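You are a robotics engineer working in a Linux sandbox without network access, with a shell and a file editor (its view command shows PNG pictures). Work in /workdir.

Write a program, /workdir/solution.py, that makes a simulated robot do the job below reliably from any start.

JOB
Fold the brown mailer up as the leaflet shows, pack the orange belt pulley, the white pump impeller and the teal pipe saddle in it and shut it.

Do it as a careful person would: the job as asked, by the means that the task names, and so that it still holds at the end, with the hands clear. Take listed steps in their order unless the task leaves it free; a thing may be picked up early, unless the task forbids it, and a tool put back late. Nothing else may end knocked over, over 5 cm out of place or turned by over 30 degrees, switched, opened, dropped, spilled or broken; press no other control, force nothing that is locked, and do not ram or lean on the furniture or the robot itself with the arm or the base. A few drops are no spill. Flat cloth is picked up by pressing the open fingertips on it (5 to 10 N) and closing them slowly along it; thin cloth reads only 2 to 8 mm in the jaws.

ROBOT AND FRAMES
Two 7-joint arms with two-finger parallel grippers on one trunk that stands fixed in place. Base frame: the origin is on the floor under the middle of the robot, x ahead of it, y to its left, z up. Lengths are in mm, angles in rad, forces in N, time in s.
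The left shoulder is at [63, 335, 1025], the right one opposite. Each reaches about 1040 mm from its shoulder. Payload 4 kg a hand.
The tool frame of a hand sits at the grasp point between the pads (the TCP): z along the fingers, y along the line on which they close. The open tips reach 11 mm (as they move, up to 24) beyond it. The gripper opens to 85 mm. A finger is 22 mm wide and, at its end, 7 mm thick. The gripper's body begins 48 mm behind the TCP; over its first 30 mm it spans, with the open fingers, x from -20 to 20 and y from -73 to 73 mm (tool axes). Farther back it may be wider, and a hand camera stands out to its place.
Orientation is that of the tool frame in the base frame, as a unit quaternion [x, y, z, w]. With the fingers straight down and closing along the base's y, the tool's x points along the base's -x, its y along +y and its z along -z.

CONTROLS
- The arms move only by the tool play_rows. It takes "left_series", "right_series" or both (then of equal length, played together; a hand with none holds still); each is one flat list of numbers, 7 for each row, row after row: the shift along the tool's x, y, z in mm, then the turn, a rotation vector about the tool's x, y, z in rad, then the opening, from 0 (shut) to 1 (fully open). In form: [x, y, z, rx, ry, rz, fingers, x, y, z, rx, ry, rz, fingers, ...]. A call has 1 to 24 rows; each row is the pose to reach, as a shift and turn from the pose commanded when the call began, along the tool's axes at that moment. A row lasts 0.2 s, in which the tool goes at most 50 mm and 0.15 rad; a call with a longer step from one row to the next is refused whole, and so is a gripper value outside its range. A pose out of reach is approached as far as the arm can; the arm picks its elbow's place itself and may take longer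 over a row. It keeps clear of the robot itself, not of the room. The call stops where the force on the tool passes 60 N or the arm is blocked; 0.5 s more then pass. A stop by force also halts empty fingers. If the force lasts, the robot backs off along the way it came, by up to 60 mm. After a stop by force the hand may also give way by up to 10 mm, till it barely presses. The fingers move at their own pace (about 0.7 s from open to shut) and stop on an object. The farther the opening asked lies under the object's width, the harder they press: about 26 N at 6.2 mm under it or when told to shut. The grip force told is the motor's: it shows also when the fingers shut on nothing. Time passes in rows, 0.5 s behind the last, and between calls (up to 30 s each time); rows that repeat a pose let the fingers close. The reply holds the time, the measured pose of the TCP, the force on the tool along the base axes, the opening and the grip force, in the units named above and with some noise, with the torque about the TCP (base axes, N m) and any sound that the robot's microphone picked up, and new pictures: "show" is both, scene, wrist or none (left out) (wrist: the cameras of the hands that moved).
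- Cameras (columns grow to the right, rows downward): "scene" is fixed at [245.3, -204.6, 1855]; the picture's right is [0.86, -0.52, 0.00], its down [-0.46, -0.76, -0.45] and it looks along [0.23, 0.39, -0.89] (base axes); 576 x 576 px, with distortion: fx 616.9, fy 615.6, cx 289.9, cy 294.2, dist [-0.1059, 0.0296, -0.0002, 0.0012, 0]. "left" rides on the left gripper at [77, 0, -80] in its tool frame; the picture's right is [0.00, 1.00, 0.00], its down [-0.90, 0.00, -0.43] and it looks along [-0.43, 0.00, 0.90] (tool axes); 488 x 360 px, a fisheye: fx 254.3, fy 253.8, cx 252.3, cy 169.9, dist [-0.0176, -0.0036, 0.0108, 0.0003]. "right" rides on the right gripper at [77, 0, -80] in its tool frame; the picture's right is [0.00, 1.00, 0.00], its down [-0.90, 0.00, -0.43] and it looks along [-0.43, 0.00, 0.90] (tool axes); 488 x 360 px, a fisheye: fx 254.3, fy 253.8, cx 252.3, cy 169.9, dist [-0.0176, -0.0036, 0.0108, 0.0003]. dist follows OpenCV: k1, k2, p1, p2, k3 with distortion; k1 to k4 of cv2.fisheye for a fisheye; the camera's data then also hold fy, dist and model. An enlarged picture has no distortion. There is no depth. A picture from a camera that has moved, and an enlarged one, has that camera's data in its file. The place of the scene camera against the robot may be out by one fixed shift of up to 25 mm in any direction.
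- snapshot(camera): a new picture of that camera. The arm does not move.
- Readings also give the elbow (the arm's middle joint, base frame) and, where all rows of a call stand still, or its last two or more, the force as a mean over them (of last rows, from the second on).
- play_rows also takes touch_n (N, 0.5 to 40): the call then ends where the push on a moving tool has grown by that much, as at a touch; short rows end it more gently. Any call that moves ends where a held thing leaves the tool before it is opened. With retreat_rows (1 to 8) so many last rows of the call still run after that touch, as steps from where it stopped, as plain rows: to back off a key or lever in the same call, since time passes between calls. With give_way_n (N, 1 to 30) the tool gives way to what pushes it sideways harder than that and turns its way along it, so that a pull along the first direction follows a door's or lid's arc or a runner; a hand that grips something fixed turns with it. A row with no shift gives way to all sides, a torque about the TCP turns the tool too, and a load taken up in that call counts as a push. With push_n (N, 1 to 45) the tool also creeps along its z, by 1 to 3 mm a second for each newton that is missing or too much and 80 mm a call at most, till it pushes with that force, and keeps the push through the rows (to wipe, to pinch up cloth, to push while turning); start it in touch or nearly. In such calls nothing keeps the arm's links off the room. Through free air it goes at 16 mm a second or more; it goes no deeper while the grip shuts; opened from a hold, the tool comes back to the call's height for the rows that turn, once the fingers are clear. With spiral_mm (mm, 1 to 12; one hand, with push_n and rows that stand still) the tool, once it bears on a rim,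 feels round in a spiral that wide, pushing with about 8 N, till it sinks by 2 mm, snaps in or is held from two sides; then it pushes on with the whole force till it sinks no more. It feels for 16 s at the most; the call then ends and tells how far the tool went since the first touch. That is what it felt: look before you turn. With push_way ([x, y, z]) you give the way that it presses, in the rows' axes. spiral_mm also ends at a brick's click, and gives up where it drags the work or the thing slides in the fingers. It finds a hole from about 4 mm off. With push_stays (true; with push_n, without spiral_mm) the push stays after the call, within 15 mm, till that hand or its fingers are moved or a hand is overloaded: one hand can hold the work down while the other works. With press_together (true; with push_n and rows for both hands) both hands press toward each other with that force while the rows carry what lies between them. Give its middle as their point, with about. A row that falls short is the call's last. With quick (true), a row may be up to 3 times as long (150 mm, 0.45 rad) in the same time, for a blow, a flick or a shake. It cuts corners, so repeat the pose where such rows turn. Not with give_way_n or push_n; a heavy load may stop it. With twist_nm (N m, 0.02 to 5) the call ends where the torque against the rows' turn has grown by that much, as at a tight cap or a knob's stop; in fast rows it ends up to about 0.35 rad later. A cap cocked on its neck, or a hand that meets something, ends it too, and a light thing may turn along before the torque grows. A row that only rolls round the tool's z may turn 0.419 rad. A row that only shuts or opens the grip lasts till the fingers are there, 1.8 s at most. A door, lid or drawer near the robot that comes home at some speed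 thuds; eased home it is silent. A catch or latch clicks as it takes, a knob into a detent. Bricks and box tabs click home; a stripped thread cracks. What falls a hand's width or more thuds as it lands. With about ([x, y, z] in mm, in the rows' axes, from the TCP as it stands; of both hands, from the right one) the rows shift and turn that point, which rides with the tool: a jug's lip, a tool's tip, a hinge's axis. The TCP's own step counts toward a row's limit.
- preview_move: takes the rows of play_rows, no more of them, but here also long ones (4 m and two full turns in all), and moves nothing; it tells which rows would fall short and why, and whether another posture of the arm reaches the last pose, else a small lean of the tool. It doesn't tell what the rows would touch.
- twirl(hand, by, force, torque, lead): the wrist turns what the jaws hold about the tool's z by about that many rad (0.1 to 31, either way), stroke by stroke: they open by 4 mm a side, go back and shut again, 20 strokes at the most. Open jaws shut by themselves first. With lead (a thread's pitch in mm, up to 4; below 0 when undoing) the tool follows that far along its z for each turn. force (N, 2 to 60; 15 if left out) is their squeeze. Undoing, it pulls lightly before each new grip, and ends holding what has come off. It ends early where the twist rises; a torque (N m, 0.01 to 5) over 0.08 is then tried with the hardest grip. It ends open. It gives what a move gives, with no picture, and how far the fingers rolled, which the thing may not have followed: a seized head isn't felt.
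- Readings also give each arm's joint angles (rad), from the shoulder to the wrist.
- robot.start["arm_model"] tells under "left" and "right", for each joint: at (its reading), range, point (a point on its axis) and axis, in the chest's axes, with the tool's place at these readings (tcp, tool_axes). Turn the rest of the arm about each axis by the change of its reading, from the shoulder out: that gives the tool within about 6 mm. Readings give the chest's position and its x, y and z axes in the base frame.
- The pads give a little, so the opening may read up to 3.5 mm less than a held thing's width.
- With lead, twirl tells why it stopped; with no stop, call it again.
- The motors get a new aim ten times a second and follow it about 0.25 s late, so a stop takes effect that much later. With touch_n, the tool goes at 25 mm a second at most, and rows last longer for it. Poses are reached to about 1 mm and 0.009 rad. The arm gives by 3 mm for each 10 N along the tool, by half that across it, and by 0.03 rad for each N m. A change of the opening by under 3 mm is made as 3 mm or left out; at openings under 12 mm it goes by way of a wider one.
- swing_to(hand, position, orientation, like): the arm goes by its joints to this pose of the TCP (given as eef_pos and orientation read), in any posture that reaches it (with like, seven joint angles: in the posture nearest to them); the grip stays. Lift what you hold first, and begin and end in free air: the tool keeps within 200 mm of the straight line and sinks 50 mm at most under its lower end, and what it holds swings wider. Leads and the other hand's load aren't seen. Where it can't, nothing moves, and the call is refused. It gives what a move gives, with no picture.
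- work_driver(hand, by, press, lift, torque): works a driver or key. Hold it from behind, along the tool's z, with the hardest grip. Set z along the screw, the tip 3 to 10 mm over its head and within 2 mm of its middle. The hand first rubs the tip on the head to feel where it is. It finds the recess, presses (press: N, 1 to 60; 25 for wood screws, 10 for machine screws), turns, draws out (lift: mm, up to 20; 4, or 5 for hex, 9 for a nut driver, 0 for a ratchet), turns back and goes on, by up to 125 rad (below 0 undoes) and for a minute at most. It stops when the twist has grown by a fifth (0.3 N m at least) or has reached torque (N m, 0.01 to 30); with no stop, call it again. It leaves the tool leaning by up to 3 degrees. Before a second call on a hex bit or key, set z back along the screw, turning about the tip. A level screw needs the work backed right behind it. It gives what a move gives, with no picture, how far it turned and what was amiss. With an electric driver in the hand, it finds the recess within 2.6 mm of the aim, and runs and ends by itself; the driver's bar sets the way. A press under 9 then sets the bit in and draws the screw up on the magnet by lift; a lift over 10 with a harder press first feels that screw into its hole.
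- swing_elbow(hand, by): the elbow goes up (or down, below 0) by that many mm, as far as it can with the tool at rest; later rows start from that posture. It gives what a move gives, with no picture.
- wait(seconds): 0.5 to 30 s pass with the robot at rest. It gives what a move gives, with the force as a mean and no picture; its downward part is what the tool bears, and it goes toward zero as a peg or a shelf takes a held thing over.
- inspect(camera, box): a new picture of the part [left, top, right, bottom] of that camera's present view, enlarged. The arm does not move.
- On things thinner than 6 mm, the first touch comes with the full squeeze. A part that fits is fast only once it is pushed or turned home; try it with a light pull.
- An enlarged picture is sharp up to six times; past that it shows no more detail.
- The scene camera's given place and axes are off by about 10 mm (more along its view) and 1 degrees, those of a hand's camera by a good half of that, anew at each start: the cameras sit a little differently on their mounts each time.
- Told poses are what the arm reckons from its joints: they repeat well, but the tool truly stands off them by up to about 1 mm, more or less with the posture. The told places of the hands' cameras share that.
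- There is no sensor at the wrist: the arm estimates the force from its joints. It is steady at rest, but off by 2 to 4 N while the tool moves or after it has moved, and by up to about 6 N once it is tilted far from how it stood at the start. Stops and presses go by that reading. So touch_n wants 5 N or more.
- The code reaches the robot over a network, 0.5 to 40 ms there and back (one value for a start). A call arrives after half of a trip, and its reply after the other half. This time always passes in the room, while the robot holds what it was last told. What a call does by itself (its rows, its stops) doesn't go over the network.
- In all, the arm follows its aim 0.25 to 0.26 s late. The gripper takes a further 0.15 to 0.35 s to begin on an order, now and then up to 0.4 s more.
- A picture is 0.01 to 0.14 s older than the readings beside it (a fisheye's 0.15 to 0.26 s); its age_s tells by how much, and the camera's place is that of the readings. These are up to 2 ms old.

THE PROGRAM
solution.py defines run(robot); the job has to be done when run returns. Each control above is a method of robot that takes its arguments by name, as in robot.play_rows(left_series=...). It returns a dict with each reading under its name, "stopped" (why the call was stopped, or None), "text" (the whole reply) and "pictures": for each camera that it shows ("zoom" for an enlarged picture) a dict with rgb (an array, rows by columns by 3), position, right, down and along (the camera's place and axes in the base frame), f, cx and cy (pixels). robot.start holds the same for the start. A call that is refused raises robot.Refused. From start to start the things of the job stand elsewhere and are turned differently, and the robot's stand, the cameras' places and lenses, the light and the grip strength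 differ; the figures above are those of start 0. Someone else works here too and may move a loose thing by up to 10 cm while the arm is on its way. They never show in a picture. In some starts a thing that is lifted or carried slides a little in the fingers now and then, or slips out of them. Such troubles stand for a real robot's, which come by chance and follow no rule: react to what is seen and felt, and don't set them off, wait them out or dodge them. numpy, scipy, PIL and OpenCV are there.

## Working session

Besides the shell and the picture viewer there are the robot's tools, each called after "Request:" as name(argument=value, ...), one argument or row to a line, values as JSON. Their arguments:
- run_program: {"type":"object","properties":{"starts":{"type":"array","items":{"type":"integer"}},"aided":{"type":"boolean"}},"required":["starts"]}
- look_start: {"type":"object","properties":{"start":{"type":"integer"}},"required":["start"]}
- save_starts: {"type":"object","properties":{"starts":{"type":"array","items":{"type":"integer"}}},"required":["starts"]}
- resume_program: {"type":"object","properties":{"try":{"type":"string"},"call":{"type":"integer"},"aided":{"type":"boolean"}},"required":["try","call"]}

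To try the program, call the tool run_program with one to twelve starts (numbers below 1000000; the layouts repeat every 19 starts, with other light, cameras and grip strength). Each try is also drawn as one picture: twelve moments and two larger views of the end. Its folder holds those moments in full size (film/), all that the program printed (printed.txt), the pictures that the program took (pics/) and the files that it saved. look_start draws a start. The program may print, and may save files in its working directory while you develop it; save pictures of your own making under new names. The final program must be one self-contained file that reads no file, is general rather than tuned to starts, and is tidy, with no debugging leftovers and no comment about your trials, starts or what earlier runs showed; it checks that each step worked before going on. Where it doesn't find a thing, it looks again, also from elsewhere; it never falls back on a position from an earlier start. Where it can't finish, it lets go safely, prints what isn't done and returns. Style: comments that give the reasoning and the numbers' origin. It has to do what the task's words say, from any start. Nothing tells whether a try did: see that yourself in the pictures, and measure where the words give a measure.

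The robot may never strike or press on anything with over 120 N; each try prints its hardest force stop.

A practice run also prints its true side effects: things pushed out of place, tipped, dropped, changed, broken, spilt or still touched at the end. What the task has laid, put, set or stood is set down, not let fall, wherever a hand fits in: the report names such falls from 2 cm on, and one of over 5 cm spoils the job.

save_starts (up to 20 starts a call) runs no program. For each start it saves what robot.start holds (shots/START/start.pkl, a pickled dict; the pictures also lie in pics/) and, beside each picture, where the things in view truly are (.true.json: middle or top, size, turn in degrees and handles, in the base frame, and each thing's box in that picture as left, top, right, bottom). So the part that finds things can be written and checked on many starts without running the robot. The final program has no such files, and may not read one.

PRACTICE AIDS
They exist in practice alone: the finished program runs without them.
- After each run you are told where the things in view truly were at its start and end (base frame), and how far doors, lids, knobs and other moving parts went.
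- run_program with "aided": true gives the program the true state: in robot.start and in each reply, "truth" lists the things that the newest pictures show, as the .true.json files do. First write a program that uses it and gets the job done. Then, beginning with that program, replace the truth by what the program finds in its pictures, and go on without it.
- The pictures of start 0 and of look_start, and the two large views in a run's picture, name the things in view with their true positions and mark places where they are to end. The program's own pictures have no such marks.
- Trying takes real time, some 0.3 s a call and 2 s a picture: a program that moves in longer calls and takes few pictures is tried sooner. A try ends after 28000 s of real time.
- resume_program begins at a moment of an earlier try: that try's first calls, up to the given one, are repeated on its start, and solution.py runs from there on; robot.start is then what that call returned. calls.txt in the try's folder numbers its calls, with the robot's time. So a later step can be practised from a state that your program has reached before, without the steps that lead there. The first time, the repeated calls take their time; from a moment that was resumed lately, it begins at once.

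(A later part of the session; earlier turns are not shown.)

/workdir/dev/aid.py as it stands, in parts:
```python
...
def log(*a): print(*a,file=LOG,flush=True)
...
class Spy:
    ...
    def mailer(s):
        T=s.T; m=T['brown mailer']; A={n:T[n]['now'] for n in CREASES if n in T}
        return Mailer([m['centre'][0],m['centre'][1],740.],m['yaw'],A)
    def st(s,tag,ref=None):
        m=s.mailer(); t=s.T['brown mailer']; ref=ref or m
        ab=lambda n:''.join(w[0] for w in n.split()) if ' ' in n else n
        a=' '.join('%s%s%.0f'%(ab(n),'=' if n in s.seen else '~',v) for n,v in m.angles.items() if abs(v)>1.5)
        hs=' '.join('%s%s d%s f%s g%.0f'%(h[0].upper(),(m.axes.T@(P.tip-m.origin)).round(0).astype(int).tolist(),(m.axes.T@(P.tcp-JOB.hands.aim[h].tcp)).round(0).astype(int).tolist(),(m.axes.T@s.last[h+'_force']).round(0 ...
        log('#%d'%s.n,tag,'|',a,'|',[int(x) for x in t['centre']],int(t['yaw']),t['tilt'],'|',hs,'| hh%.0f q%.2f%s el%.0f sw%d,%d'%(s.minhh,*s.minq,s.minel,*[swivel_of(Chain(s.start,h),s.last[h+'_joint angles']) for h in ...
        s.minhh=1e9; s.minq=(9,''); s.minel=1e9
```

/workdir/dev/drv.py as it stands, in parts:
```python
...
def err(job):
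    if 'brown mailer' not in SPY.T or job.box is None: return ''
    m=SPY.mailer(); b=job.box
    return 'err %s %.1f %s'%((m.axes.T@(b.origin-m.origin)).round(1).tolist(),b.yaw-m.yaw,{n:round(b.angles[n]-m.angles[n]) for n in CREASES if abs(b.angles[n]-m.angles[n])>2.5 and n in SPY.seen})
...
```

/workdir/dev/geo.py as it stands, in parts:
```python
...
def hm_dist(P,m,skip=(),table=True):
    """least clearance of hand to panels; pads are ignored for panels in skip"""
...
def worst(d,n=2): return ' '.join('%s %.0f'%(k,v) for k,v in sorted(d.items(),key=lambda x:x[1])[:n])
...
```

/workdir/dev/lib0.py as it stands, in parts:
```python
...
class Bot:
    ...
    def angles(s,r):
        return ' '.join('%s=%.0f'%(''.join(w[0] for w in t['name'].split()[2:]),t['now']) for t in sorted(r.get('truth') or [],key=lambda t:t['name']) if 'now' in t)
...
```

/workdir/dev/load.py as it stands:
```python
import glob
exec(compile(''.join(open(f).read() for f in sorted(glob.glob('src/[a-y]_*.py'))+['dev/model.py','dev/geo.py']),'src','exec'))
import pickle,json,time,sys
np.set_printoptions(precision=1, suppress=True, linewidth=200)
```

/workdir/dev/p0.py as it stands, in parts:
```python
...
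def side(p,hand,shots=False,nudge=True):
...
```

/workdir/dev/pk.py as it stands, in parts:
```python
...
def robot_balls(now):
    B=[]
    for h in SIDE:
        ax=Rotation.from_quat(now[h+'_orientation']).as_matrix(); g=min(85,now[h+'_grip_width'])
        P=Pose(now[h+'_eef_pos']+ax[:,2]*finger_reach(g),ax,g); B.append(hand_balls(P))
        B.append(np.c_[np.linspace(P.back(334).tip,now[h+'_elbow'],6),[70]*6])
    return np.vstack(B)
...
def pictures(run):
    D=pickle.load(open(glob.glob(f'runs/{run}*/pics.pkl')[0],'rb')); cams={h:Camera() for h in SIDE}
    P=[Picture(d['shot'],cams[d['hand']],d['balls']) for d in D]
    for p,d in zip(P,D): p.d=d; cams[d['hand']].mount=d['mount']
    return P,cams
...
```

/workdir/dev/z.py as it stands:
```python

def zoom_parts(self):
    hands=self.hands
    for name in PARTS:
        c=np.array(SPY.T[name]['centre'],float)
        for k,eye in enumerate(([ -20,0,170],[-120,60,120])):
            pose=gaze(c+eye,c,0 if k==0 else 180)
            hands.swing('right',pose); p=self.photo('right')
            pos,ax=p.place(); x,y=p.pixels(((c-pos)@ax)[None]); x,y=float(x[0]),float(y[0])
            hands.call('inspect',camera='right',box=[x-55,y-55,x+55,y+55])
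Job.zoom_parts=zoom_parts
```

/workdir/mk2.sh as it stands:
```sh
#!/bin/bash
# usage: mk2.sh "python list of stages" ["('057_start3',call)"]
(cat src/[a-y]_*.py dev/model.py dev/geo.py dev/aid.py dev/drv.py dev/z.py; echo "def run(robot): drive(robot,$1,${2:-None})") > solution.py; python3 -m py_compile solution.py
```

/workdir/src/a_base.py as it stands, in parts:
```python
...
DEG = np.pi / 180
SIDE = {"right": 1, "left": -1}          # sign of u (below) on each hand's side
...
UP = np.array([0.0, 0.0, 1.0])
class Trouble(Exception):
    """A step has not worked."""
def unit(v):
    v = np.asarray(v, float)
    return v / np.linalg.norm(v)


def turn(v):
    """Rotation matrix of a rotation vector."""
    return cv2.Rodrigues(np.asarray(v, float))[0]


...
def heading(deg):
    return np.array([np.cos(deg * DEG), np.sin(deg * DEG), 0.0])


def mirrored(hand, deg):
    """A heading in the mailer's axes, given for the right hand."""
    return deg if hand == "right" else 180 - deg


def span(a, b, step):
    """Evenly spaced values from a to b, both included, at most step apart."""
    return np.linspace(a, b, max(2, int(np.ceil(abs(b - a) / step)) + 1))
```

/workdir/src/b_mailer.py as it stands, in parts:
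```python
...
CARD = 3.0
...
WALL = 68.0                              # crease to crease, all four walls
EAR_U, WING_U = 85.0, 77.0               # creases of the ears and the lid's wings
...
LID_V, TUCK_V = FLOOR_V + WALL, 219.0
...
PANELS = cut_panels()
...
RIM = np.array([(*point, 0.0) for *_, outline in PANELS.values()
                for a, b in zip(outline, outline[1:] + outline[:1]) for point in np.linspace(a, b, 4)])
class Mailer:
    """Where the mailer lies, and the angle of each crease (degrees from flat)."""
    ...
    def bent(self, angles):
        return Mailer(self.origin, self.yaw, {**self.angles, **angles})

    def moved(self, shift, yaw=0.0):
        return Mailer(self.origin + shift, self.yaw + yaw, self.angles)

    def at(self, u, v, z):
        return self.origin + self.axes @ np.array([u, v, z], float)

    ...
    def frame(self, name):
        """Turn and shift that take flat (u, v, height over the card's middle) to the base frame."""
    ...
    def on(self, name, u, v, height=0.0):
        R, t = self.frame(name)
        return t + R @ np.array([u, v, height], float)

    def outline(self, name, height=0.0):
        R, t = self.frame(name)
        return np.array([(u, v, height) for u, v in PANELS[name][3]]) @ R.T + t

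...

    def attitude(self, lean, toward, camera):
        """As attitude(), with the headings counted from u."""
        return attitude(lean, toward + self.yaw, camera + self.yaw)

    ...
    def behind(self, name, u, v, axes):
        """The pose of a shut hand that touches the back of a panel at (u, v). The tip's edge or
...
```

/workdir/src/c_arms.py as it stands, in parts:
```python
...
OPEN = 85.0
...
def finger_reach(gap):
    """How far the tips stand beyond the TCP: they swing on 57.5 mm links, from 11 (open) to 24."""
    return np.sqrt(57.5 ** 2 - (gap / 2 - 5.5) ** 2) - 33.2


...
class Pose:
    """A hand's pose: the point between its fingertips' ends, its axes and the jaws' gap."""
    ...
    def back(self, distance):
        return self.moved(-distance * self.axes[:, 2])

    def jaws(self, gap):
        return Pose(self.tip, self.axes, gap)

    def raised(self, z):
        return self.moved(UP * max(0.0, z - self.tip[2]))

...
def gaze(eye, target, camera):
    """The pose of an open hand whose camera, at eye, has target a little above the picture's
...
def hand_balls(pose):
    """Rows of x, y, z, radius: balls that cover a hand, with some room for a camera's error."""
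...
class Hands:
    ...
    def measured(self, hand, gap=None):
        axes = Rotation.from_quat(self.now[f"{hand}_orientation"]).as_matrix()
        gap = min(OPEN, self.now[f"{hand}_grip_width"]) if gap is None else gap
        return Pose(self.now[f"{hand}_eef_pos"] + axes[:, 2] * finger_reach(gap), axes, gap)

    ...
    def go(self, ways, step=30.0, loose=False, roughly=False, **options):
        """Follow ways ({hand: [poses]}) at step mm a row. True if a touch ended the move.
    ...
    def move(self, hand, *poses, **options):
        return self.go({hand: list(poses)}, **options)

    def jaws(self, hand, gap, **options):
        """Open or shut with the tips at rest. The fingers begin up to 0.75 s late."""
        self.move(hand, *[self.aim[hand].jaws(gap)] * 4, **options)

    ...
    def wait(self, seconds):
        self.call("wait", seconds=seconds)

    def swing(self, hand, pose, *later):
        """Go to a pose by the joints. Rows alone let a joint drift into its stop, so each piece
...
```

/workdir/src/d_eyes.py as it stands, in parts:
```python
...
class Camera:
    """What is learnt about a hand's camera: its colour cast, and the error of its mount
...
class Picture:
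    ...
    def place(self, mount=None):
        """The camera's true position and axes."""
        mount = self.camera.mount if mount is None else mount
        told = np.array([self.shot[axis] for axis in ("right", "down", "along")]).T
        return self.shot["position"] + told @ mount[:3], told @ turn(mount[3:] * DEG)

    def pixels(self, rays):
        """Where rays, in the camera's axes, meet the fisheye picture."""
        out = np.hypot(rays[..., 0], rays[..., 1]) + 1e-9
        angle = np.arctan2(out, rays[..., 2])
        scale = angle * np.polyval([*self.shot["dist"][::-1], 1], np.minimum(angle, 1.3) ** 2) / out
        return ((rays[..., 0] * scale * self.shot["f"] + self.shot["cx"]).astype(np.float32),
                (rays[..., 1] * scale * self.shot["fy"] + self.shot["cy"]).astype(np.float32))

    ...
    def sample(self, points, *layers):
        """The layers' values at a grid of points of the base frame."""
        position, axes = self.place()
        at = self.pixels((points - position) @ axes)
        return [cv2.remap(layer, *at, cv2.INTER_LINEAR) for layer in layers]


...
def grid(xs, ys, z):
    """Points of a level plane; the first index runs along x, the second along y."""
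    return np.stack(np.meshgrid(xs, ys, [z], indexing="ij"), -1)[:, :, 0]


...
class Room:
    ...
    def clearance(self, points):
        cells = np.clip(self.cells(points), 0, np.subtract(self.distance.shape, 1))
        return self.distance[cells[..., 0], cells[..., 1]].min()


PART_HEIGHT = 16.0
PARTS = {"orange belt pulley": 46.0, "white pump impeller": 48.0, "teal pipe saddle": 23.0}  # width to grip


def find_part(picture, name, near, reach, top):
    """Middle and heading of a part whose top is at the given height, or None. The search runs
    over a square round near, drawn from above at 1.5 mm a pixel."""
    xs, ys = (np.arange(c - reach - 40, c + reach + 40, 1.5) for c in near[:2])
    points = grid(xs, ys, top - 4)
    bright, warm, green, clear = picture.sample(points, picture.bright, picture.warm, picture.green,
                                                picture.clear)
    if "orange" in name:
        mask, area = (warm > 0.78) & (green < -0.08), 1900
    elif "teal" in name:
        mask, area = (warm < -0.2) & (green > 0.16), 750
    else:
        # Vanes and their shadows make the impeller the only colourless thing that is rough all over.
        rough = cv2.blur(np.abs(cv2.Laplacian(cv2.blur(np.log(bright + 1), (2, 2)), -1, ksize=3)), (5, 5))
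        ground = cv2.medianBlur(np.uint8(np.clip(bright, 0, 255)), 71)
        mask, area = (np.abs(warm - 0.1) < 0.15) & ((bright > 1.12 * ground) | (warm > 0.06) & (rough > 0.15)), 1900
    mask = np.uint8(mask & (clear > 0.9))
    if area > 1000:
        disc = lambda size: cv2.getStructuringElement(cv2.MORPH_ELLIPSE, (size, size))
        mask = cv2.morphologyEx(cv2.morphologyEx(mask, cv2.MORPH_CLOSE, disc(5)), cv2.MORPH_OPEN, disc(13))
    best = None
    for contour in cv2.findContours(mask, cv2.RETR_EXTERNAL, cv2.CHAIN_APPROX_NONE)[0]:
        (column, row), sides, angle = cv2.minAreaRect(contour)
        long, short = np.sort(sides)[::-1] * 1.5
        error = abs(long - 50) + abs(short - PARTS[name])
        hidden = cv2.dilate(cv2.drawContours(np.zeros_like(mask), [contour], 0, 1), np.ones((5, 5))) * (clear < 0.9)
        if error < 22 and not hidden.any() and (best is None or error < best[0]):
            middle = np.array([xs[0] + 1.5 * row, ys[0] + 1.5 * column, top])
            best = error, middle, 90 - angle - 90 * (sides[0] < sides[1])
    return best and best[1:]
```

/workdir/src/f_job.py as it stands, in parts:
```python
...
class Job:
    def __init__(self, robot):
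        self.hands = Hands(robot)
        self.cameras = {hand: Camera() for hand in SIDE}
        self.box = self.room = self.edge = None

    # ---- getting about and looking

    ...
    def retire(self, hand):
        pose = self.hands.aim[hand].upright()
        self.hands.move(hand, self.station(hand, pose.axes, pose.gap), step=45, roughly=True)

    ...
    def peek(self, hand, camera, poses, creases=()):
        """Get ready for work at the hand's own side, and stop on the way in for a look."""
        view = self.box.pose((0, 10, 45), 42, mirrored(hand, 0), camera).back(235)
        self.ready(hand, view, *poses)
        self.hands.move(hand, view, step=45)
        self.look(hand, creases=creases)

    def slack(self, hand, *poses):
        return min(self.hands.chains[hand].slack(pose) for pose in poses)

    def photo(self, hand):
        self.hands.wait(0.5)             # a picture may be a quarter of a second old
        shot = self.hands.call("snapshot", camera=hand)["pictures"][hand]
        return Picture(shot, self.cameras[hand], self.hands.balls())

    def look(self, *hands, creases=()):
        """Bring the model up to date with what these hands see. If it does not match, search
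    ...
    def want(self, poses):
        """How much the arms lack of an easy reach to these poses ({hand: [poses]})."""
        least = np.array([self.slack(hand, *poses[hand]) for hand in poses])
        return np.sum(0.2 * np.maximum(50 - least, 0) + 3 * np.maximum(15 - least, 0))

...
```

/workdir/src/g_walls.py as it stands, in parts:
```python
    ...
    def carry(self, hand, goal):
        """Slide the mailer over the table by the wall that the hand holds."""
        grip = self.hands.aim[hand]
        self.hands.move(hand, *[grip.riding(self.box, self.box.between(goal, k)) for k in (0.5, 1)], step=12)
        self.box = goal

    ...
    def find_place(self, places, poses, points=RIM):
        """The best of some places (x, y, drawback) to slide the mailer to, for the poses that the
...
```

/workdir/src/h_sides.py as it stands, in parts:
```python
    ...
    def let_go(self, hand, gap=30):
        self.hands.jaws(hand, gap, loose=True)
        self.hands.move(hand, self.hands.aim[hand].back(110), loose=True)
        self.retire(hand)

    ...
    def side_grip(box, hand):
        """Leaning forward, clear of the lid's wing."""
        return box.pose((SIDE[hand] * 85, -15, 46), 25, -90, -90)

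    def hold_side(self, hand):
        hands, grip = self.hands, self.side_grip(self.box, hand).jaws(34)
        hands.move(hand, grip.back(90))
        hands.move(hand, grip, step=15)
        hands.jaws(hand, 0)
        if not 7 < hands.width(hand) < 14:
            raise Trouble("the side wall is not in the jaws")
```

```bash
cd /workdir && ls start0/pics; python3 - <<'E'
import json,glob
for f in sorted(glob.glob('shots/*/pics/*scene.true.json'))[:1]:
    print(f); print(open(f).read()[:2500])
E
ls shots | head -30
```

```text
000_left.json
000_left.png
000_right.json
000_right.png
000_scene.json
000_scene.png
shots/0/pics/000_scene.true.json
{"time_s": 0.0, "things": [{"name": "brown mailer", "centre": [462.0, 342.0, 741.0], "size": [176.0, 103.0, 3.0], "yaw": -117.0, "tilt": 0, "foot_top_z": [740.0, 743.0], "box": [210, 245, 264, 324]}, {"name": "orange belt pulley", "centre": [661.0, -88.0, 752.0], "size": [46.0, 46.0, 16.0], "yaw": 99.0, "tilt": 0, "foot_top_z": [744.0, 760.0], "box": [430, 395, 458, 422]}, {"name": "brown mailer inside", "top": [466.0, 340.0, 743.0], "size": [132.0, 76.0], "yaw": -117.0}, {"name": "white pump impeller", "centre": [592.0, -99.0, 752.0], "size": [48.0, 48.0, 16.0], "yaw": 99.0, "tilt": 0, "foot_top_z": [744.0, 760.0], "box": [403, 418, 431, 447]}, {"name": "teal pipe saddle", "centre": [524.0, -110.0, 752.0], "size": [52.0, 23.0, 16.0], "yaw": 99.0, "tilt": 0, "foot_top_z": [744.0, 760.0], "box": [381, 441, 405, 467]}, {"name": "brown mailer left outer wall", "centre": [518.0, 451.0, 741.0], "moves": "turns", "axis": [0.89, -0.46, 0.0], "pivot": [503.0, 420.0, 741.0], "now": -0.0, "shut_open": [90.0, 0.0], "box": [210, 218, 261, 247]}, {"name": "brown mailer left back ear", "centre": [586.0, 399.0, 741.0], "handles": [[591.0, 415.0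, 741.0]], "moves": "turns", "axis": [0.89, -0.46, 0.0], "pivot": [578.0, 377.0, 741.0], "now": 0.0, "shut_open": [90.0, 0.0], "box": [261, 226, 292, 246]}, {"name": "brown mailer left wall top", "centre": [536.0, 484.0, 741.0], "moves": "turns", "axis": [0.89, -0.46, 0.0], "pivot": [534.0, 481.0, 741.0], "now": -0.0, "shut_open": [90.0, 0.0], "box": [212, 215, 257, 220]}, {"name": "brown mailer back wall", "centre": [538.0, 302.0, 741.0], "moves": "turns", "axis": [-0.46, -0.89, 0.0], "pivot": [508.0, 318.0, 741.0], "now": -0.0, "shut_open": [90.0, 0.0], "box": [260, 245, 298, 320]}, {"name": "brown mailer left front ear", "centre": [437.0, 476.0, 741.0], "handles": [[448.0, 489.0, 741.0]], "moves": "turns", "axis": [0.89, -0.46, 0.0], "pivot": [425.0, 457.0, 741.0], "now": -0.0, "shut_open": [90.0, 0.0], "box": [180, 230, 209, 250]}, {"name": "brown mailer left inner wall", "centre": [553.0, 516.0, 741.0], "handles": [[564.0, 539.0, 741.0]], "moves": "turns", "axis": [0.89, -0.46, 0.0], "pivot": [537.0, 487.0, 741.0], "now": -0.0, "shut_open": [90.0, 0.0], "box": [212, 191, 257, 217]}, {"name": "brown mailer front wall", "centre": [386.0, 381.0, 741.0], "moves": "turns", "axis": [0.46, 0.89, 0.0], "pivot": [416.0, 366.0, 741.0], "now": 0.0, "shut_open": [90.0, 0.0], "box": [176, 249, 211, 325]}, {"name": "brown mailer left lid wi
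0
1
10
11
12
13
14
15
16
17
18
2
3
4
5
6
7
8
9
```

```bash
cd /workdir && cat dev/t12.py dev/t13.py dev/t14.py; ls runs | sed -n '50,200p' | tr '\n' ' '; cat cat.py
```

```text
exec(open('dev/load.py').read())
C={h:Chain(MODEL,h) for h in SIDE}; LIM=np.array(MODEL['arm_model']['left']['range'])
np.set_printoptions(precision=2)
j=Job.__new__(Job)
def report(hand,path,sws):
    out=[]
    for sw in sws:
        Q=follow(C[hand],C[hand].posture(path[0],sw),path); mg=np.minimum(Q-LIM[:,0],LIM[:,1]-Q).min(0); mg[3]=9
        S=[swivel_of(C[hand],q) for q in Q[::10]]; el=min(forward(C[hand],q)[2][3][2] for q in Q[::10])
        out.append('%d: %.2f(q%d) sw%d..%d el%d'%(sw,mg.min(),mg.argmin()+1,min(S),max(S),el))
    return ' | '.join(out)
if __name__=='__main__':
 for hand,s in SIDE.items():
  for y in (120,160,221,300):
    b=j.box=Mailer([450,y,740],-90)
    ax=lambda lean:turn(b.axes[:,0]*np.interp(lean,[0,55],[12,0])*DEG)@b.attitude(lean,mirrored(hand,0),-90)
    path=[j.station(hand,ax(55),0)]+[Pose(b.at(s*p[0],*p[1:]),ax(l)) for l,p in ((55,(176,10,168)),(55,(262,0,12)),(55,(200,0,56)),(55,(47,0,109)),(15,(45,0,40)),(55,(47,0,109)),(55,(180,0,125)),(55,(112,0,58)),(50,(69,0,76)),(0,(62,0,40)),(0,(84,0,24)),(0,(84,0,130)))]; path.append(j.station(hand,ax(0),0))
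    print(hand[0],y,report(hand,path,(25,60,75,90,105) if s>0 else (25,0,-20,-40,-60)))
s_=open('dev/t12.py').read(); exec(s_[:s_.index("if __name__")])
hand,s='left',-1
for x,yaw,fw in ((450,-90,12),(480,-90,12),(450,-78,12),(450,-102,12),(420,-90,12),(450,-90,18)):
  for y in (120,200,300):
    b=j.box=Mailer([x,y,740],yaw)
    ax=lambda lean:turn(b.axes[:,0]*np.interp(lean,[0,55],[fw,0])*DEG)@b.attitude(lean,mirrored(hand,0),-90)
    path=[Pose(b.at(s*p[0],*p[1:]),ax(l)) for l,p in ((55,(230,0,260)),(55,(176,10,168)),(55,(262,0,12)),(55,(200,0,56)),(55,(47,0,109)),(15,(45,0,40)),(55,(47,0,109)),(55,(180,0,125)),(55,(112,0,58)),(50,(69,0,76)),(0,(62,0,40)),(0,(84,0,24)),(0,(84,0,130)))]; path.append(j.station(hand,ax(0),0))
    print(x,yaw,fw,y,report(hand,path,(10,-5,-20,-35)))
exec(open('dev/load.py').read())
b=Mailer([445,160,740],-90,{'front':90,'back':70,'left front ear':91,'left back ear':91})
R=b.pose((34,-51.5,42),19,0,180); L=Job.upright_grip(b,'left').jaws(32)
print([round(hh_dist(R,L.back(k))) for k in (110,70,30,0)],round(hh_dist(R.jaws(30),L.jaws(0))),[worst(hm_dist(L.back(k),b,('front',))) for k in (0,20,40)])
051_start15 052_start15 053_start15 054_start15 055_start15 056_start19 056_start20 057_start19 057_start27 057_start28 057_start29 057_start36 057_start37 058_start28 058_start29 058_start34 059_start29 060_start29 061_start29 062_start29 063_start29 064_start29 065_start29 066_start29 067_start29 068_start29 069_start29 070_start29 import sys,glob,cv2,numpy as np
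# usage: cat.py run pattern cols size
run=sys.argv[1]
if run=='-': run=sorted(glob.glob('runs/*'))[-1]
elif not run.startswith('runs'): run=glob.glob('runs/%03d_*'%int(run))[0]
fs=sorted(sum([glob.glob(f'{run}/pics/{p}.png') for p in sys.argv[2].split(',')],[]))
cols=int(sys.argv[3]); w=int(sys.argv[4])
ims=[]
for f in fs:
    im=cv2.imread(f); im=(255*(im/255.)**0.75).astype(np.uint8); im=cv2.resize(im,(w,int(w*im.shape[0]/im.shape[1])),interpolation=cv2.INTER_AREA if w<im.shape[1] else cv2.INTER_CUBIC); cv2.putText(im,f.split('/')[-1][:-4],(5,15),0,0.5,(0,255,255),1); ims.append(im)
h=max(i.shape[0] for i in ims); ims=[cv2.copyMakeBorder(i,0,h-i.shape[0],0,0,0) for i in ims]
while len(ims)%cols: ims.append(ims[0]*0)
cv2.imwrite('pics/v.png',np.vstack([np.hstack(ims[i:i+cols]) for i in range(0,len(ims),cols)])); print(len(fs))
```

```bash
cd /workdir && cat > dev/t16.py <<'E'
exec(open('dev/pk.py').read())
def cases():
    for r in sorted(glob.glob('runs/05[78]*')):
        P,c=pictures(r[5:])
        T={}
        for p in P: T.update(p.d['truth'])
        yield r[5:],P[0],T
    for k in range(19):
        S=pickle.load(open(f'shots/{k}/start.pkl','rb'))
        T={}
        for f in glob.glob(f'shots/{k}/pics/*.true.json'): T.update({t['name']:t for t in json.load(open(f))['things']})
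        yield k,Picture(S['pictures']['right'],Camera(),robot_balls(S)),T
if __name__=='__main__':
  for tag,p,T in cases():
    o=[]
    for n in PARTS:
        if n not in T: o.append('?'); continue
        t=T[n]; c=np.array(t['centre']); pos,ax=p.place(); x,y=p.pixels(((c-pos)@ax)[None]); x,y=int(x[0]),int(y[0])
        vis=0<x<488 and 0<y<360 and p.clear[y,x]>0.5
        f=find_part(p,n,[500,-190],300,760)
        o.append(('none' if vis else '-') if f is None else '%s%s'%((f[0]-c)[:2].round().astype(int).tolist(),' %.0f'%((f[1]-t['yaw']+90)%180-90) if 'teal' in n else ''))
    print(tag,o)
E
python3 dev/t16.py
```

```text
057_start19 ['[-7, -2]', '[-6, -3]', '[-2, -2] 1']
057_start27 ['[-1, 7]', '[4, 8]', '[4, 6] -3']
057_start28 ['[-2, 4]', '[-2, 2]', '[-2, 3] 1']
057_start29 ['[1, -2]', '[0, -1]', '[2, 0] -1']
057_start36 ['[-3, -1]', '[-5, -2]', '[-3, -1] 2']
057_start37 ['[-1, -7]', '[-1, -4]', '[0, -4] -0']
058_start28 ['[0, 0]', '[1, -1]', '[1, 1] 0']
058_start29 ['[1, -2]', '[0, -2]', '[2, 0] -1']
058_start34 ['[0, 0]', '[-3, 0]', '[-1, 1] -1']
0 ['[1, -4]', '[-80, -346]', 'none']
1 ['[-1, -6]', '[-2, -8]', '[-3, -5] 1']
2 ['[-4, -13]', '[-6, -10]', '[-1, -10] -1']
3 ['[4, 0]', '[2, 1]', '[3, 1] 0']
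4 ['[3, -6]', '[0, -8]', '[3, -6] -1']
5 ['[3, -3]', '[-2, -2]', '[-2, -1] -0']
6 ['[-2, 6]', '[-4, 6]', '[-2, 6] -2']
7 ['[4, 2]', '[-1, 1]', '[1, -1] 2']
8 ['none', '[411, 366]', '-']
9 ['[-1, -9]', '[-2, -11]', '[-2, -10] 1']
10 ['[5, 2]', '[3, 2]', '[5, 2] -1']
11 ['[-5, -3]', '[-7, -5]', '[-1, -3] -1']
12 ['[-4, 0]', '[-7, 1]', '[-5, 2] 0']
13 ['[4, -5]', '[2, -7]', '[5, -7] -2']
14 ['[-5, 3]', '[-7, 4]', '[-3, 2] -0']
15 ['[-2, 4]', '[-5, 3]', '[-2, 3] -1']
16 ['[-5, 2]', '[-9, 3]', '[-6, 2] 0']
17 ['[-4, 2]', '[-7, 1]', '[-5, 2] 0']
18 ['[-4, -1]', '[-6, 0]', '[-5, 0] -1']
```

```bash
cd /workdir && python3 - <<'E'
import re
s=open('src/d_eyes.py').read()
i=s.index('PART_HEIGHT = 16.0')
s=s[:i]+'''PART_HEIGHT = 16.0
PARTS = {"orange belt pulley": (46.0, 46.0), "white pump impeller": (48.0, 48.0),
         "teal pipe saddle": (52.0, 23.0)}          # length and width


def part_mask(picture, name, points):
    bright, warm, green, clear = picture.sample(points, picture.bright, picture.warm, picture.green,
                                                picture.clear)
    if "teal" in name:
        return np.uint8((warm < -0.2) & (green > 0.16)), clear
    if "orange" in name:
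        mask = (warm > 0.78) & (green < -0.08)
    else:
        # Vanes and their shadows make the impeller the only colourless thing that is rough all over.
        rough = cv2.blur(np.abs(cv2.Laplacian(cv2.blur(np.log(bright + 1), (2, 2)), -1, ksize=3)), (5, 5))
        ground = cv2.medianBlur(np.uint8(np.clip(bright, 0, 255)), 71)
        mask = (np.abs(warm - 0.1) < 0.15) & ((bright > 1.12 * ground) | (warm > 0.06) & (rough > 0.15))
    mask = np.uint8(mask & (clear > 0.9))
    for operation, size in ((cv2.MORPH_CLOSE, 5), (cv2.MORPH_OPEN, 13)):
        mask = cv2.morphologyEx(mask, operation, cv2.getStructuringElement(cv2.MORPH_ELLIPSE, (size, size)))
    return mask, clear


def find_part(picture, name, near, reach):
    """A part's middle and the heading of its broader side, or None. The search runs over a level
    square round near, drawn from above at 1.5 mm a pixel."""
    points = grid(*(np.arange(c - reach - 40, c + reach + 40, 1.5) for c in near[:2]), near[2] + 3)
    mask, clear = part_mask(picture, name, points)
    found = []
    for contour in cv2.findContours(mask, cv2.RETR_EXTERNAL, cv2.CHAIN_APPROX_NONE)[0]:
        (column, row), sides, angle = cv2.minAreaRect(contour)
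        error = np.abs(np.sort(sides)[::-1] * 1.5 - PARTS[name]).sum()
        if error > 22:
            continue
        patch = cv2.drawContours(np.zeros_like(mask), [contour], 0, 1, -1)
        if clear[cv2.dilate(patch, np.ones((5, 5))) > 0].min() > 0.9:
            middle = np.array([*points[0, 0, :2] + [1.5 * row, 1.5 * column], near[2]])
            facing = 90 * (sides[0] > sides[1]) + 90 - angle
            across, along = ((points[patch > 0] - middle) @ turn(UP * facing * DEG)).T[:2]
            found.append((error, middle, facing + 180 * (across @ along ** 2 < 0)))
    return min(found, key=lambda part: part[0])[1:] if found else None
'''
open('src/d_eyes.py','w').write(s)
s=open('src/f_job.py').read()
s=s.replace('''        return Picture(shot, self.cameras[hand], self.hands.balls())
''','''        balls = self.hands.balls()
        if self.carrying:
            balls = np.vstack([balls, [*self.hands.aim["right"].tip, 32]])
        return Picture(shot, self.cameras[hand], balls)
''').replace('''        self.box = self.room = self.edge = None
''','''        self.box = self.room = self.edge = None
        self.carrying = False
''')
open('src/f_job.py','w').write(s)
s=open('src/b_mailer.py').read()
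s=s.replace('''    def attitude(self, lean''','''    def clearance(self, balls):
        """The least distance from some balls to the panels' rims."""
        outlines = [self.outline(name) for name in PANELS]
        rims = np.vstack([np.linspace(o, np.roll(o, 1, axis=0), 9).reshape(-1, 3) for o in outlines])
        return np.min(np.linalg.norm(rims[:, None] - balls[:, :3], axis=2) - balls[:, 3])

    def attitude(self, lean''')
open('src/b_mailer.py','w').write(s)
E
cat > src/i_pack.py <<'E'

    # ---- packing
    # The knuckles are wider than the room beside a part, so the hand leans toward the mailer's
    # middle for the two discs. All stays clear of where the wings and the tuck come down.

    PLACES = {"orange belt pulley": (38, 15, 24, 208),        # u, v, the hand's lean and its heading
              "white pump impeller": (-38, 15, 24, -28),
              "teal pipe saddle": (0, -22, 0, 0)}

    def make_room_for_packing(self):
        def poses(box):
            return {"right": [self.side_grip(box, "right"), self.over(box),
                              box.pose((38, 15, 15), 24, 208, -90).back(95)],
                    "left": [self.side_grip(box, "left")]}

        self.hold_side("right") if self.hands.width("right") > 14 else None
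        self.hands.move("left", self.hands.aim["left"].back(60))
        self.retire("left")
        ground = RIM[(np.abs(RIM[:, 0]) < 140) & (np.abs(RIM[:, 1]) < 55)]
        self.carry("right", self.find_place(
            [(x, y, 0.1 * abs(x - 475) + 0.1 * abs(y - 150))
             for x in range(430, 520, 10) for y in range(60, 260, 10)], poses, ground))
        self.let_go("right")

    @staticmethod
    def over(box):
        """From here the camera looks down into the open mailer."""
        return box.pose((0, 5, 150), 5, -90, -90, OPEN)

    def lying_at(self, x, y):
        """The middle of a part that lies in the tray, whose floor is 4 mm thick."""
        return np.array([x, y, self.box.origin[2] + 4 + PART_HEIGHT / 2])

    def grasp(self, name, middle, facing):
        """The grip that leaves most room to the arm and keeps off the mailer. The saddle is taken
        by the ends of its feet, which are on its broader side."""
        length, width = PARTS[name]
        tip = middle - 2 * UP + heading(facing) * 5 * (length > width)
        cameras = (facing, facing + 180) if length > width else range(0, 360, 30)

        def drawback(camera, lean):
            pose = Pose(tip, attitude(lean, camera, camera), length + 20)
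            room = min(self.box.clearance(hand_balls(p)) for p in (pose, self.near_view(pose)))
            return (self.want({"right": [pose, self.near_view(pose)]}) + max(25 - room, 0)
                    + 0.3 * abs(lean) + 0.03 * abs(camera % 360 - 150))

        camera, lean = min(((camera, lean) for camera in cameras for lean in (0, 12, -12, 24, -24)),
                           key=lambda choice: drawback(*choice))
        return Pose(tip, attitude(lean, camera, camera), length + 20)

    @staticmethod
    def near_view(grip):
        return grip.moved(grip.axes @ [-40, 0, -90]).jaws(OPEN)

    def sightings(self, name, near):
        """Look round the table from high up, first about near, and tell where the part seems to be."""
        for x, y in (near[:2], (480, -190), (480, -420), (640, -150), (340, -150), (450, 60), near[:2]):
            spot = self.lying_at(x, y)
            home = unit((self.hands.chains["right"].points[1] - spot) * [1, 1, 0])
            views = [gaze(spot + UP * 400 + home * nearer, spot, 90) for nearer in range(40, 300, 20)]
            self.hands.move("right", self.hands.aim["right"].raised(spot[2] + 280), step=45, roughly=True)
            self.hands.swing("right", next((v for v in views if self.slack("right", v) > 30), views[-1]))
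            part = find_part(self.photo("right"), name, spot, 300)
            if part:
                yield part

    def aim_at(self, name, near):
        """Bring the hand over a part, looking again until it lies where it was last seen."""
        hands = self.hands
        for part in self.sightings(name, near):
            grip = self.grasp(name, *part)
            view = self.near_view(grip)
            hands.swing("right", view.raised(self.box.origin[2] + 240), view, grip, self.over(self.box))
            for _ in range(4):
                hands.move("right", self.near_view(grip), step=40, roughly=True)
                before, part = part[0], find_part(self.photo("right"), name, part[0], 130)
                if not part:
                    break
                grip = self.grasp(name, *part)
                st('near %s %s'%(part[0]-SPY.T[name]['centre'],round((part[1]-SPY.T[name]['yaw'])%360)))
                if np.linalg.norm(part[0] - before) < 10:
                    return grip, part[0]
        raise Trouble(f"the {name} was not found")

    def holds(self, name):
        return abs(self.hands.width("right") - PARTS[name][0] + 1) < 4

    def pick(self, name, grip):
        hands = self.hands
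        hands.move("right", grip.back(30), step=30, roughly=True)
        if not hands.move("right", grip, step=5, touch_n=10, roughly=True):
            hands.jaws("right", PARTS[name][0] - 10)
        st('gripped')
        if not self.holds(name):
            raise Trouble(f"the {name} is not in the jaws")
        self.carrying = True
        hands.move("right", hands.aim["right"].moved(35 * UP), step=12)

    def put(self, name, grip, middle):
        """Carry the part low as far as it can be, and set it down on the mailer's floor."""
        hands, (u, v, lean, toward), gap = self.hands, self.PLACES[name], self.hands.aim["right"].gap
        way = [hands.aim["right"]]
        if (middle - self.box.origin) @ self.box.axes[:, 0] > 240:
            way.append(self.box.pose((240, 0, 45), 0, 0, -90, gap))
        over = self.over(self.box).jaws(gap)
        hands.move("right", *way, way[-1].raised(over.tip[2] - 30), over, step=30)
        self.look("right")
        axes = self.box.attitude(lean, toward, -90)
        tilt = np.arccos(min(1, (axes @ grip.axes.T)[2, 2]))
        height = CARD + 1 + PARTS[name][1] / 2 * np.sin(tilt) + PART_HEIGHT / 2 * np.cos(tilt)
        place = Pose(self.box.at(u, v, 0), axes, gap)
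        place.tip[2] += height + (axes @ grip.axes.T @ (grip.tip - middle))[2]
        # With the jaws at the part's width, the tips stand less far out than they were told to.
        place = place.moved(axes[:, 2] * (finger_reach(gap) - finger_reach(PARTS[name][0])))
        hands.move("right", place.back(95), place.back(70), step=20)
        hands.move("right", place, step=5, touch_n=10)
        st('down '+err(self))
        if not self.holds(name) or hands.measured("right").tip[2] > place.tip[2] + 14:
            raise Trouble(f"the {name} did not come down on the mailer's floor")
        hands.jaws("right", PARTS[name][0] + 8)
        self.carrying = False
        hands.move("right", hands.aim["right"].back(95), self.over(self.box), step=15)

    def pack(self, name):
        near = self.lying_at(480, -190)
        grip, middle = self.aim_at(name, near)
        self.pick(name, grip)
        self.put(name, grip, middle)
        part = find_part(self.photo("right"), name, self.box.at(0, 0, CARD + PART_HEIGHT / 2), 70)
        m=SPY.mailer(); st('in box %s true %s'%(part and ((part[0]-self.box.origin)@self.box.axes), (SPY.T[name]['centre']-m.origin)@m.axes))
E
cat > src/j_lid.py <<'E'

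    # ---- the lid

    def take_side(self, hand):
        self.peek(hand, -90, [self.side_grip(self.box, hand)])
        self.hold_side(hand)

    def bend_tuck(self):
        """Pushed, the lid would yield before the tuck's new crease. So the right hand takes the tuck
        from the side and turns it; it keeps 68 degrees of 125."""
        hands = self.hands

        def pinching(angle, gap=0, u=54):
            box = self.box.bent({"tuck": angle})
            along, out, face = box.frame("tuck")[0].T
            return Pose(box.on("tuck", u, TUCK_V + 38), np.array([-out, face, -along]).T, gap)

        self.peek("right", 90, [pinching(0, 30, 190), pinching(0), pinching(125), pinching(68, 24, 190)],
                  ["lid", "tuck"])
        st('peek '+err(self))
        first = self.box.angles["tuck"]
        hands.move("right", pinching(first, 36, 200), step=40)
        hands.move("right", pinching(first, 36, 110), pinching(first, 36), step=20)
        hands.jaws("right", 0)
        if not 1.5 < hands.width("right") < 7:
            raise Trouble("the tuck is not in the jaws")
        hands.move("right", *map(pinching, span(first, 125, 7)), step=10, loose=True)
        st('bent')
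        hands.wait(4)
        hands.move("right", *map(pinching, span(125, 68, 7)), step=10, loose=True)
        hands.jaws("right", 24, loose=True)
        hands.move("right", pinching(68, 24, 200), step=25, loose=True)
        self.box = self.box.bent({"tuck": 68})

    def fold_wing(self, hand):
        """A wing is pushed round to 153 degrees and springs back to 90. The lid gives a little
        with the push, first forward and then back."""
        hands, s, name = self.hands, SIDE[hand], f"{hand} wing"

        def pushing(angle):
            toward, lid = (np.interp(angle, [0, 30, 90, 160], values)
                           for values in ([10, 7, 0, -10], [0, 8, 0, -4]))
            return self.box.bent({name: angle, "lid": self.box.angles["lid"] + lid}).behind(
                name, s * (WING_U + 42), LID_V + 33, self.box.attitude(65, mirrored(hand, toward), 90))

        self.peek(hand, 90, [pushing(-25), pushing(153), pushing(65)], ["lid", "tuck"])
        st('peek '+err(self))
        aside = self.box.axes @ [s * 80, 0, 25]
        hands.move(hand, pushing(-25).moved(aside), step=40)
        hands.move(hand, *map(pushing, span(-25, 153, 10)), step=10)
        st('pushed')
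        hands.wait(6)
        hands.move(hand, *map(pushing, span(153, 65, 10)), pushing(65).moved(aside), step=10)
        self.box = self.box.bent({name: 90})

    def press_left_wall(self):
        """A grip would be in the wing's way, so the left hand holds the mailer down by the outer
        edge of its wall, with about 30 N."""
        def hold():
            return self.box.pose((-92, 0, WALL + 1), 18, 180, 180)

        self.peek("left", 180, [hold()])
        self.hands.move("left", hold().moved(self.box.axes @ [-60, 0, 60]), hold().moved(8 * UP), step=25)
        self.hands.move("left", hold().moved(-14 * UP), step=5)

    def shut_lid(self):
        """The open jaws straddle the corner of lid and tuck and keep the tuck turned in till it
        is behind the front wall. Then the shut tips press the lid home."""
        hands = self.hands

        def tilted(tilt, tuck=90):
            return self.box.bent({"lid": tilt + 90 - self.box.angles["back"], "tuck": tuck})

        def straddling(tilt, tuck, r, lean, wider=0):
            box, axes = tilted(tilt, tuck), self.box.attitude(lean, -90, 0)
            front, face = box.on("tuck", 12, TUCK_V + r, -CARD / 2), box.frame("lid")[0][:, 2]
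            gap = (front - box.on("lid", 0, TUCK_V, -CARD / 2)) @ face / (axes[:, 1] @ face)
            return Pose(front - axes[:, 1] * gap / 2, axes, gap + wider)

        def pressing(tilt, behind, gap=0):
            rear = tilted(tilt).on("lid", 12, TUCK_V - behind, -CARD / 2)
            return Pose(rear - self.box.axes[:, 1] * gap / 2, self.box.attitude(0, 0, 0), gap)

        closing = [(20, 114, 42, 0), (30, 114, 42, 5), (40, 115, 42, 10), (50, 115, 42, 15), (56, 115, 41, 18),
                   (62, 114, 38, 18), (68, 110, 32, 15), (74, 104, 22, 8), (80, 98, 12, 0)]
        self.peek("right", 0, [straddling(*stage) for stage in closing[::4]], ["lid", "tuck"])
        st('peek '+err(self))
        tilt, tuck = self.box.angles["lid"] + self.box.angles["back"] - 90, self.box.angles["tuck"]
        first = straddling(tilt, tuck, 45, 0, 12)
        hands.move("right", first.moved(self.box.axes @ [150, 0, 50]), first.moved(30 * UP), step=40)
        hands.move("right", first, straddling(tilt + 3, 95, 44, 0, 10), straddling(tilt + 5, 112, 42, 0), step=8, loose=True)
        st('straddled')
        hands.move("right", *[straddling(*stage) for stage in closing[:5]], step=8, loose=True)
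        st('56')
        hands.move("right", *[straddling(*stage) for stage in closing[5:]], step=8, loose=True)
        st('80')
        gap = hands.aim["right"].gap
        hands.move("right", pressing(85, 50, gap), pressing(80, 50, gap).moved(25 * UP), step=6, loose=True)
        hands.move("right", *[pressing(75, 15).moved(10 * UP)] * 3, step=10, loose=True)
        hands.move("right", pressing(85, 15), pressing(94, 15), step=4)
        hands.wait(8)
        st('pressed')
        hands.move("right", pressing(90, 15).moved(20 * UP), step=8)
        hands.go({hand: [hands.aim[hand].moved(30 * UP), hands.aim[hand].moved(30 * UP).back(90)] for hand in SIDE})
        self.box = tilted(91, 89)
E
cat > dev/t15.py <<'E'
exec(open('dev/load.py').read())
A={'front':90,'back':89,'lid':-12}
for h in SIDE: A.update({f'{h} outer':90,f'{h} top':93,f'{h} inner':87,f'{h} front ear':90,f'{h} back ear':90})
m=Mailer([480,130,740],-90,A)
for lid in (-12,0):
  m=m.bent({'lid':lid})
  for n,(u,v,l,t) in Job.PLACES.items():
    P=m.pose((u,v,10+22*np.sin(l*DEG)),l,t,-90,PARTS[n][0]+8)
    print(lid,n,[worst({k:x for k,x in hm_dist(P.back(b),m).items() if k not in('table','floor')},2) for b in (0,20,50,95)])
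  print(worst(hm_dist(Job.over(m),m)))
# axes check against prototypes
b=m.bent({'tuck':30}); R=b.frame('tuck')[0]; z=-m.axes[:,0]; x=-R[:,1]; along,out,face=R.T
print(np.array([x,np.cross(z,x),z]).T-np.array([-out,face,-along]).T)
print(m.attitude(15,-90,0)[:,1], m.axes@[0,np.cos(15*DEG),np.sin(15*DEG)])
E
python3 dev/t15.py; sed -i 's/find_part(p,n,\[500,-190\],300,760)/find_part(p,n,np.array([500,-190,752.]),300)/; s/(f\[1\]-t\[.yaw.\]+90)%180-90/(f[1]-t["yaw"])%360/' dev/t16.py; python3 dev/t16.py
```

```text
-12 orange belt pulley ['right top 11 right inner 11', 'right inner 18 right back ear 22', 'right inner 30 right top 31', 'front 45 lid 49']
-12 white pump impeller ['left top 10 left inner 10', 'left inner 17 left back ear 21', 'left inner 29 left top 30', 'front 45 lid 48']
-12 teal pipe saddle ['front 9 right inner 16', 'front 9 right inner 20', 'front 17 tuck 38', 'front 40 tuck 48']
lid 53 tuck 58
0 orange belt pulley ['lid 1 tuck 3', 'tuck 5 lid 7', 'tuck 12 lid 28', 'tuck 24 lid 44']
0 white pump impeller ['lid 1 tuck 3', 'tuck 5 lid 7', 'tuck 12 lid 28', 'tuck 24 lid 43']
0 teal pipe saddle ['front 9 lid 10', 'front 9 tuck 10', 'tuck 11 front 17', 'tuck 16 front 40']
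tuck 32 lid 37
[[ 0.  0. -0.]
 [ 0.  0.  0.]
 [ 0.  0.  0.]]
[-1.  -0.  -0.3] [1.  0.  0.3]
057_start19 ['[-6, -2]', '[-6, -2]', '[-1, -2] 270']
057_start27 ['[-1, 7]', '[4, 8]', '[3, 6] 269']
057_start28 ['[-2, 5]', '[-2, 2]', '[-2, 3] 271']
057_start29 ['[1, -2]', '[1, -2]', '[2, 0] 269']
057_start36 ['[-3, 0]', '[-5, -2]', '[-3, -2] 270']
057_start37 ['[-1, -7]', '[-2, -4]', '[0, -3] 270']
058_start28 ['[0, 1]', '[1, -1]', '[1, 1] 268']
058_start29 ['[1, -2]', '[1, -2]', '[2, 0] 269']
058_start34 ['[0, 1]', '[-3, 0]', '[-1, 2] 271']
0 ['[2, -2]', '[-80, -347]', '[4, -2] 261']
1 ['[-1, -6]', '[-1, -8]', '[-2, -5] 270']
2 ['[-4, -13]', '[-6, -11]', '[0, -10] 271']
3 ['[4, 0]', '[2, 1]', '[3, 2] 270']
4 ['[3, -6]', '[1, -7]', '[3, -5] 270']
5 ['[3, -3]', '[-2, -2]', '[-2, -1] 269']
6 ['[-1, 6]', '[-3, 7]', '[-1, 5] 270']
7 ['[4, 2]', '[-1, 1]', '[2, 0] 271']
8 ['none', '[412, 367]', '-']
9 ['[-1, -9]', '[-2, -11]', '[-2, -9] 270']
10 ['[5, 2]', '[4, 2]', '[5, 2] 269']
11 ['[-4, -3]', '[-7, -5]', '[-1, -3] 271']
12 ['[-3, 0]', '[-6, 1]', '[-4, 2] 270']
13 ['[4, -5]', '[3, -6]', '[6, -7] 268']
14 ['[-4, 3]', '[-6, 4]', '[-3, 2] 270']
15 ['[-1, 5]', '[-4, 4]', '[-1, 3] 269']
16 ['[-5, 2]', '[-8, 3]', '[-5, 2] 270']
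17 ['[-4, 2]', '[-6, 1]', '[-4, 2] 270']
18 ['[-4, -1]', '[-6, 0]', '[-5, 0] 269']
```

```bash
cd /workdir && python3 - <<'E'
s=open('src/i_pack.py').read()
s=s.replace('''        self.hold_side("right") if self.hands.width("right") > 14 else None
''','')
s=s.replace('''        # With the jaws at the part's width, the tips stand less far out than they were told to.
        place = place.moved(axes[:, 2] * (finger_reach(gap) - finger_reach(PARTS[name][0])))
''','')
open('src/i_pack.py','w').write(s)
E
./mk2.sh "['make_room_for_packing']+[('pack',n) for n in PARTS]+[('take_side','left'),'bend_tuck',('fold_wing','right'),('take_side','right'),('let_go','left'),('fold_wing','left'),'press_left_wall',('let_go','right'),'shut_lid']" "('070_start29',204)"
```

```text
(no output)
```

Request:
resume_program(
  try="070_start29",
  call=204,
  aided=true,
)

```text
start 29: the program ran to its end; ended at 826 s after 160 calls; force stops 0; side effects: parcel lid is still touched; parcel left roll is still touched; picture: runs/071_start29/film.png
truly, at the start (base frame, mm): brown mailer middle [385.0, 143.0, 741.0], turned -36.0 degrees; orange belt pulley middle [521.0, -115.0, 752.0], turned -172.0 degrees; brown mailer inside top [388.0, 147.0, 743.0], turned -36.0 degrees; white pump impeller middle [530.0, -185.0, 752.0], turned -172.0 degrees; teal pipe saddle middle [539.0, -254.0, 752.0], turned -172.0 degrees; brown mailer lid middle [486.0, 280.0, 741.0], turned to -0.0 degrees (shut 90.0, open 0.0); brown mailer back wall middle [436.0, 212.0, 741.0], turned to -0.0 degrees (shut 90.0, open 0.0); brown mailer right lid wing middle [568.0, 218.0, 741.0], turned to 0.0 degrees (shut 90.0, open 0.0); brown mailer right back ear middle [522.0, 147.0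, 741.0], turned to 0.0 degrees (shut 90.0, open 0.0); brown mailer tuck flap middle [534.0, 344.0, 741.0], turned to -0.0 degrees (shut 90.0, open 0.0); brown mailer left lid wing middle [404.0, 340.0, 741.0], turned to 0.0 degrees (shut 90.0, open 0.0); brown mailer left back ear middle [349.0, 275.0, 741.0], turned to 0.0 degrees (shut 90.0, open 0.0); brown mailer right outer wall middle [484.0, 70.0, 741.0], turned to -0.0 degrees (shut 90.0, open 0.0); brown mailer right wall top middle [514.0, 48.0, 741.0], turned to -0.0 degrees (shut 90.0, open 0.0); brown mailer left outer wall middle [287.0, 216.0, 741.0], turned to -0.0 degrees (shut 90.0, open 0.0); grey order tray middle [530.0, -185.0, 744.0], turned -172.0 degrees
truly, at the end (base frame, mm): brown mailer middle [480.0, 119.0, 741.0], turned -90.0 degrees; orange belt pulley middle [497.0, 76.0, 751.0], turned -148.0 degrees; brown mailer inside top [484.0, 119.0, 743.0], turned -90.0 degrees; teal pipe saddle middle [445.0, 117.0, 754.0], turned -89.0 degrees; brown mailer left wall top middle [480.0, 204.0, 809.0], turned to 92.7 degrees (shut 90.0, open 0.0); brown mailer lid middle [480.0, 119.0, 807.0], turned to 91.5 degrees (shut 90.0, open 0.0); brown mailer left lid wing middle [482.0, 196.0, 782.0], turned to 89.1 degrees (shut 90.0, open 0.0); brown mailer left outer wall middle [480.0, 207.0, 776.0], turned to 89.6 degrees (shut 90.0, open 0.0); brown mailer left inner wall middle [480.0, 200.0, 776.0], turned to 86.7 degrees (shut 90.0, open 0.0); brown mailer tuck flap middle [431.0, 119.0, 774.0], turned to 88.1 degrees (shut 90.0, open 0.0); brown mailer front wall middle [428.0, 119.0, 775.0], turned to 89.3 degrees (shut 90.0, open 0.0); brown mailer right wall top middle [479.0,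 34.0, 810.0], turned to 87.4 degrees (shut 90.0, open 0.0); brown mailer right lid wing middle [481.0, 41.0, 782.0], turned to 89.1 degrees (shut 90.0, open 0.0); brown mailer right front ear middle [450.0, 34.0, 774.0], turned to 89.5 degrees (shut 90.0, open 0.0); brown mailer right inner wall middle [479.0, 37.0, 777.0], turned to 92.0 degrees (shut 90.0, open 0.0); brown mailer back wall middle [530.0, 119.0, 776.0], turned to 91.1 degrees (shut 90.0, open 0.0)
truly, parts that move: brown mailer lid turns from 90 (shut) to 0 (open) degrees: -0 at the start, -14.4 to 91.5 on the way, 91.5 at the end; brown mailer back wall turns from 90 (shut) to 0 (open) degrees: -0 at the start, -0 to 91.1 on the way, 91.1 at the end; brown mailer right lid wing turns from 90 (shut) to 0 (open) degrees: 0 at the start, -10.7 to 151.9 on the way, 89.1 at the end; brown mailer right back ear turns from 90 (shut) to 0 (open) degrees: 0 at the start, 0 to 93.5 on the way, 89.4 at the end; brown mailer tuck flap turns from 90 (shut) to 0 (open) degrees: -0 at the start, -1 to 130.3 on the way, 88.1 at the end; brown mailer left lid wing turns from 90 (shut) to 0 (open) degrees: 0 at the start, 0 to 149.2 on the way, 89.1 at the end; brown mailer left back ear turns from 90 (shut) to 0 (open) degrees: 0 at the start, 0 to 90.1 on the way, 89.5 at the end; brown mailer right outer wall turns from 90 (shut) to 0 (open) degrees: -0 at the start, -0 to 90.4 on the way, 89.6 at the end
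```

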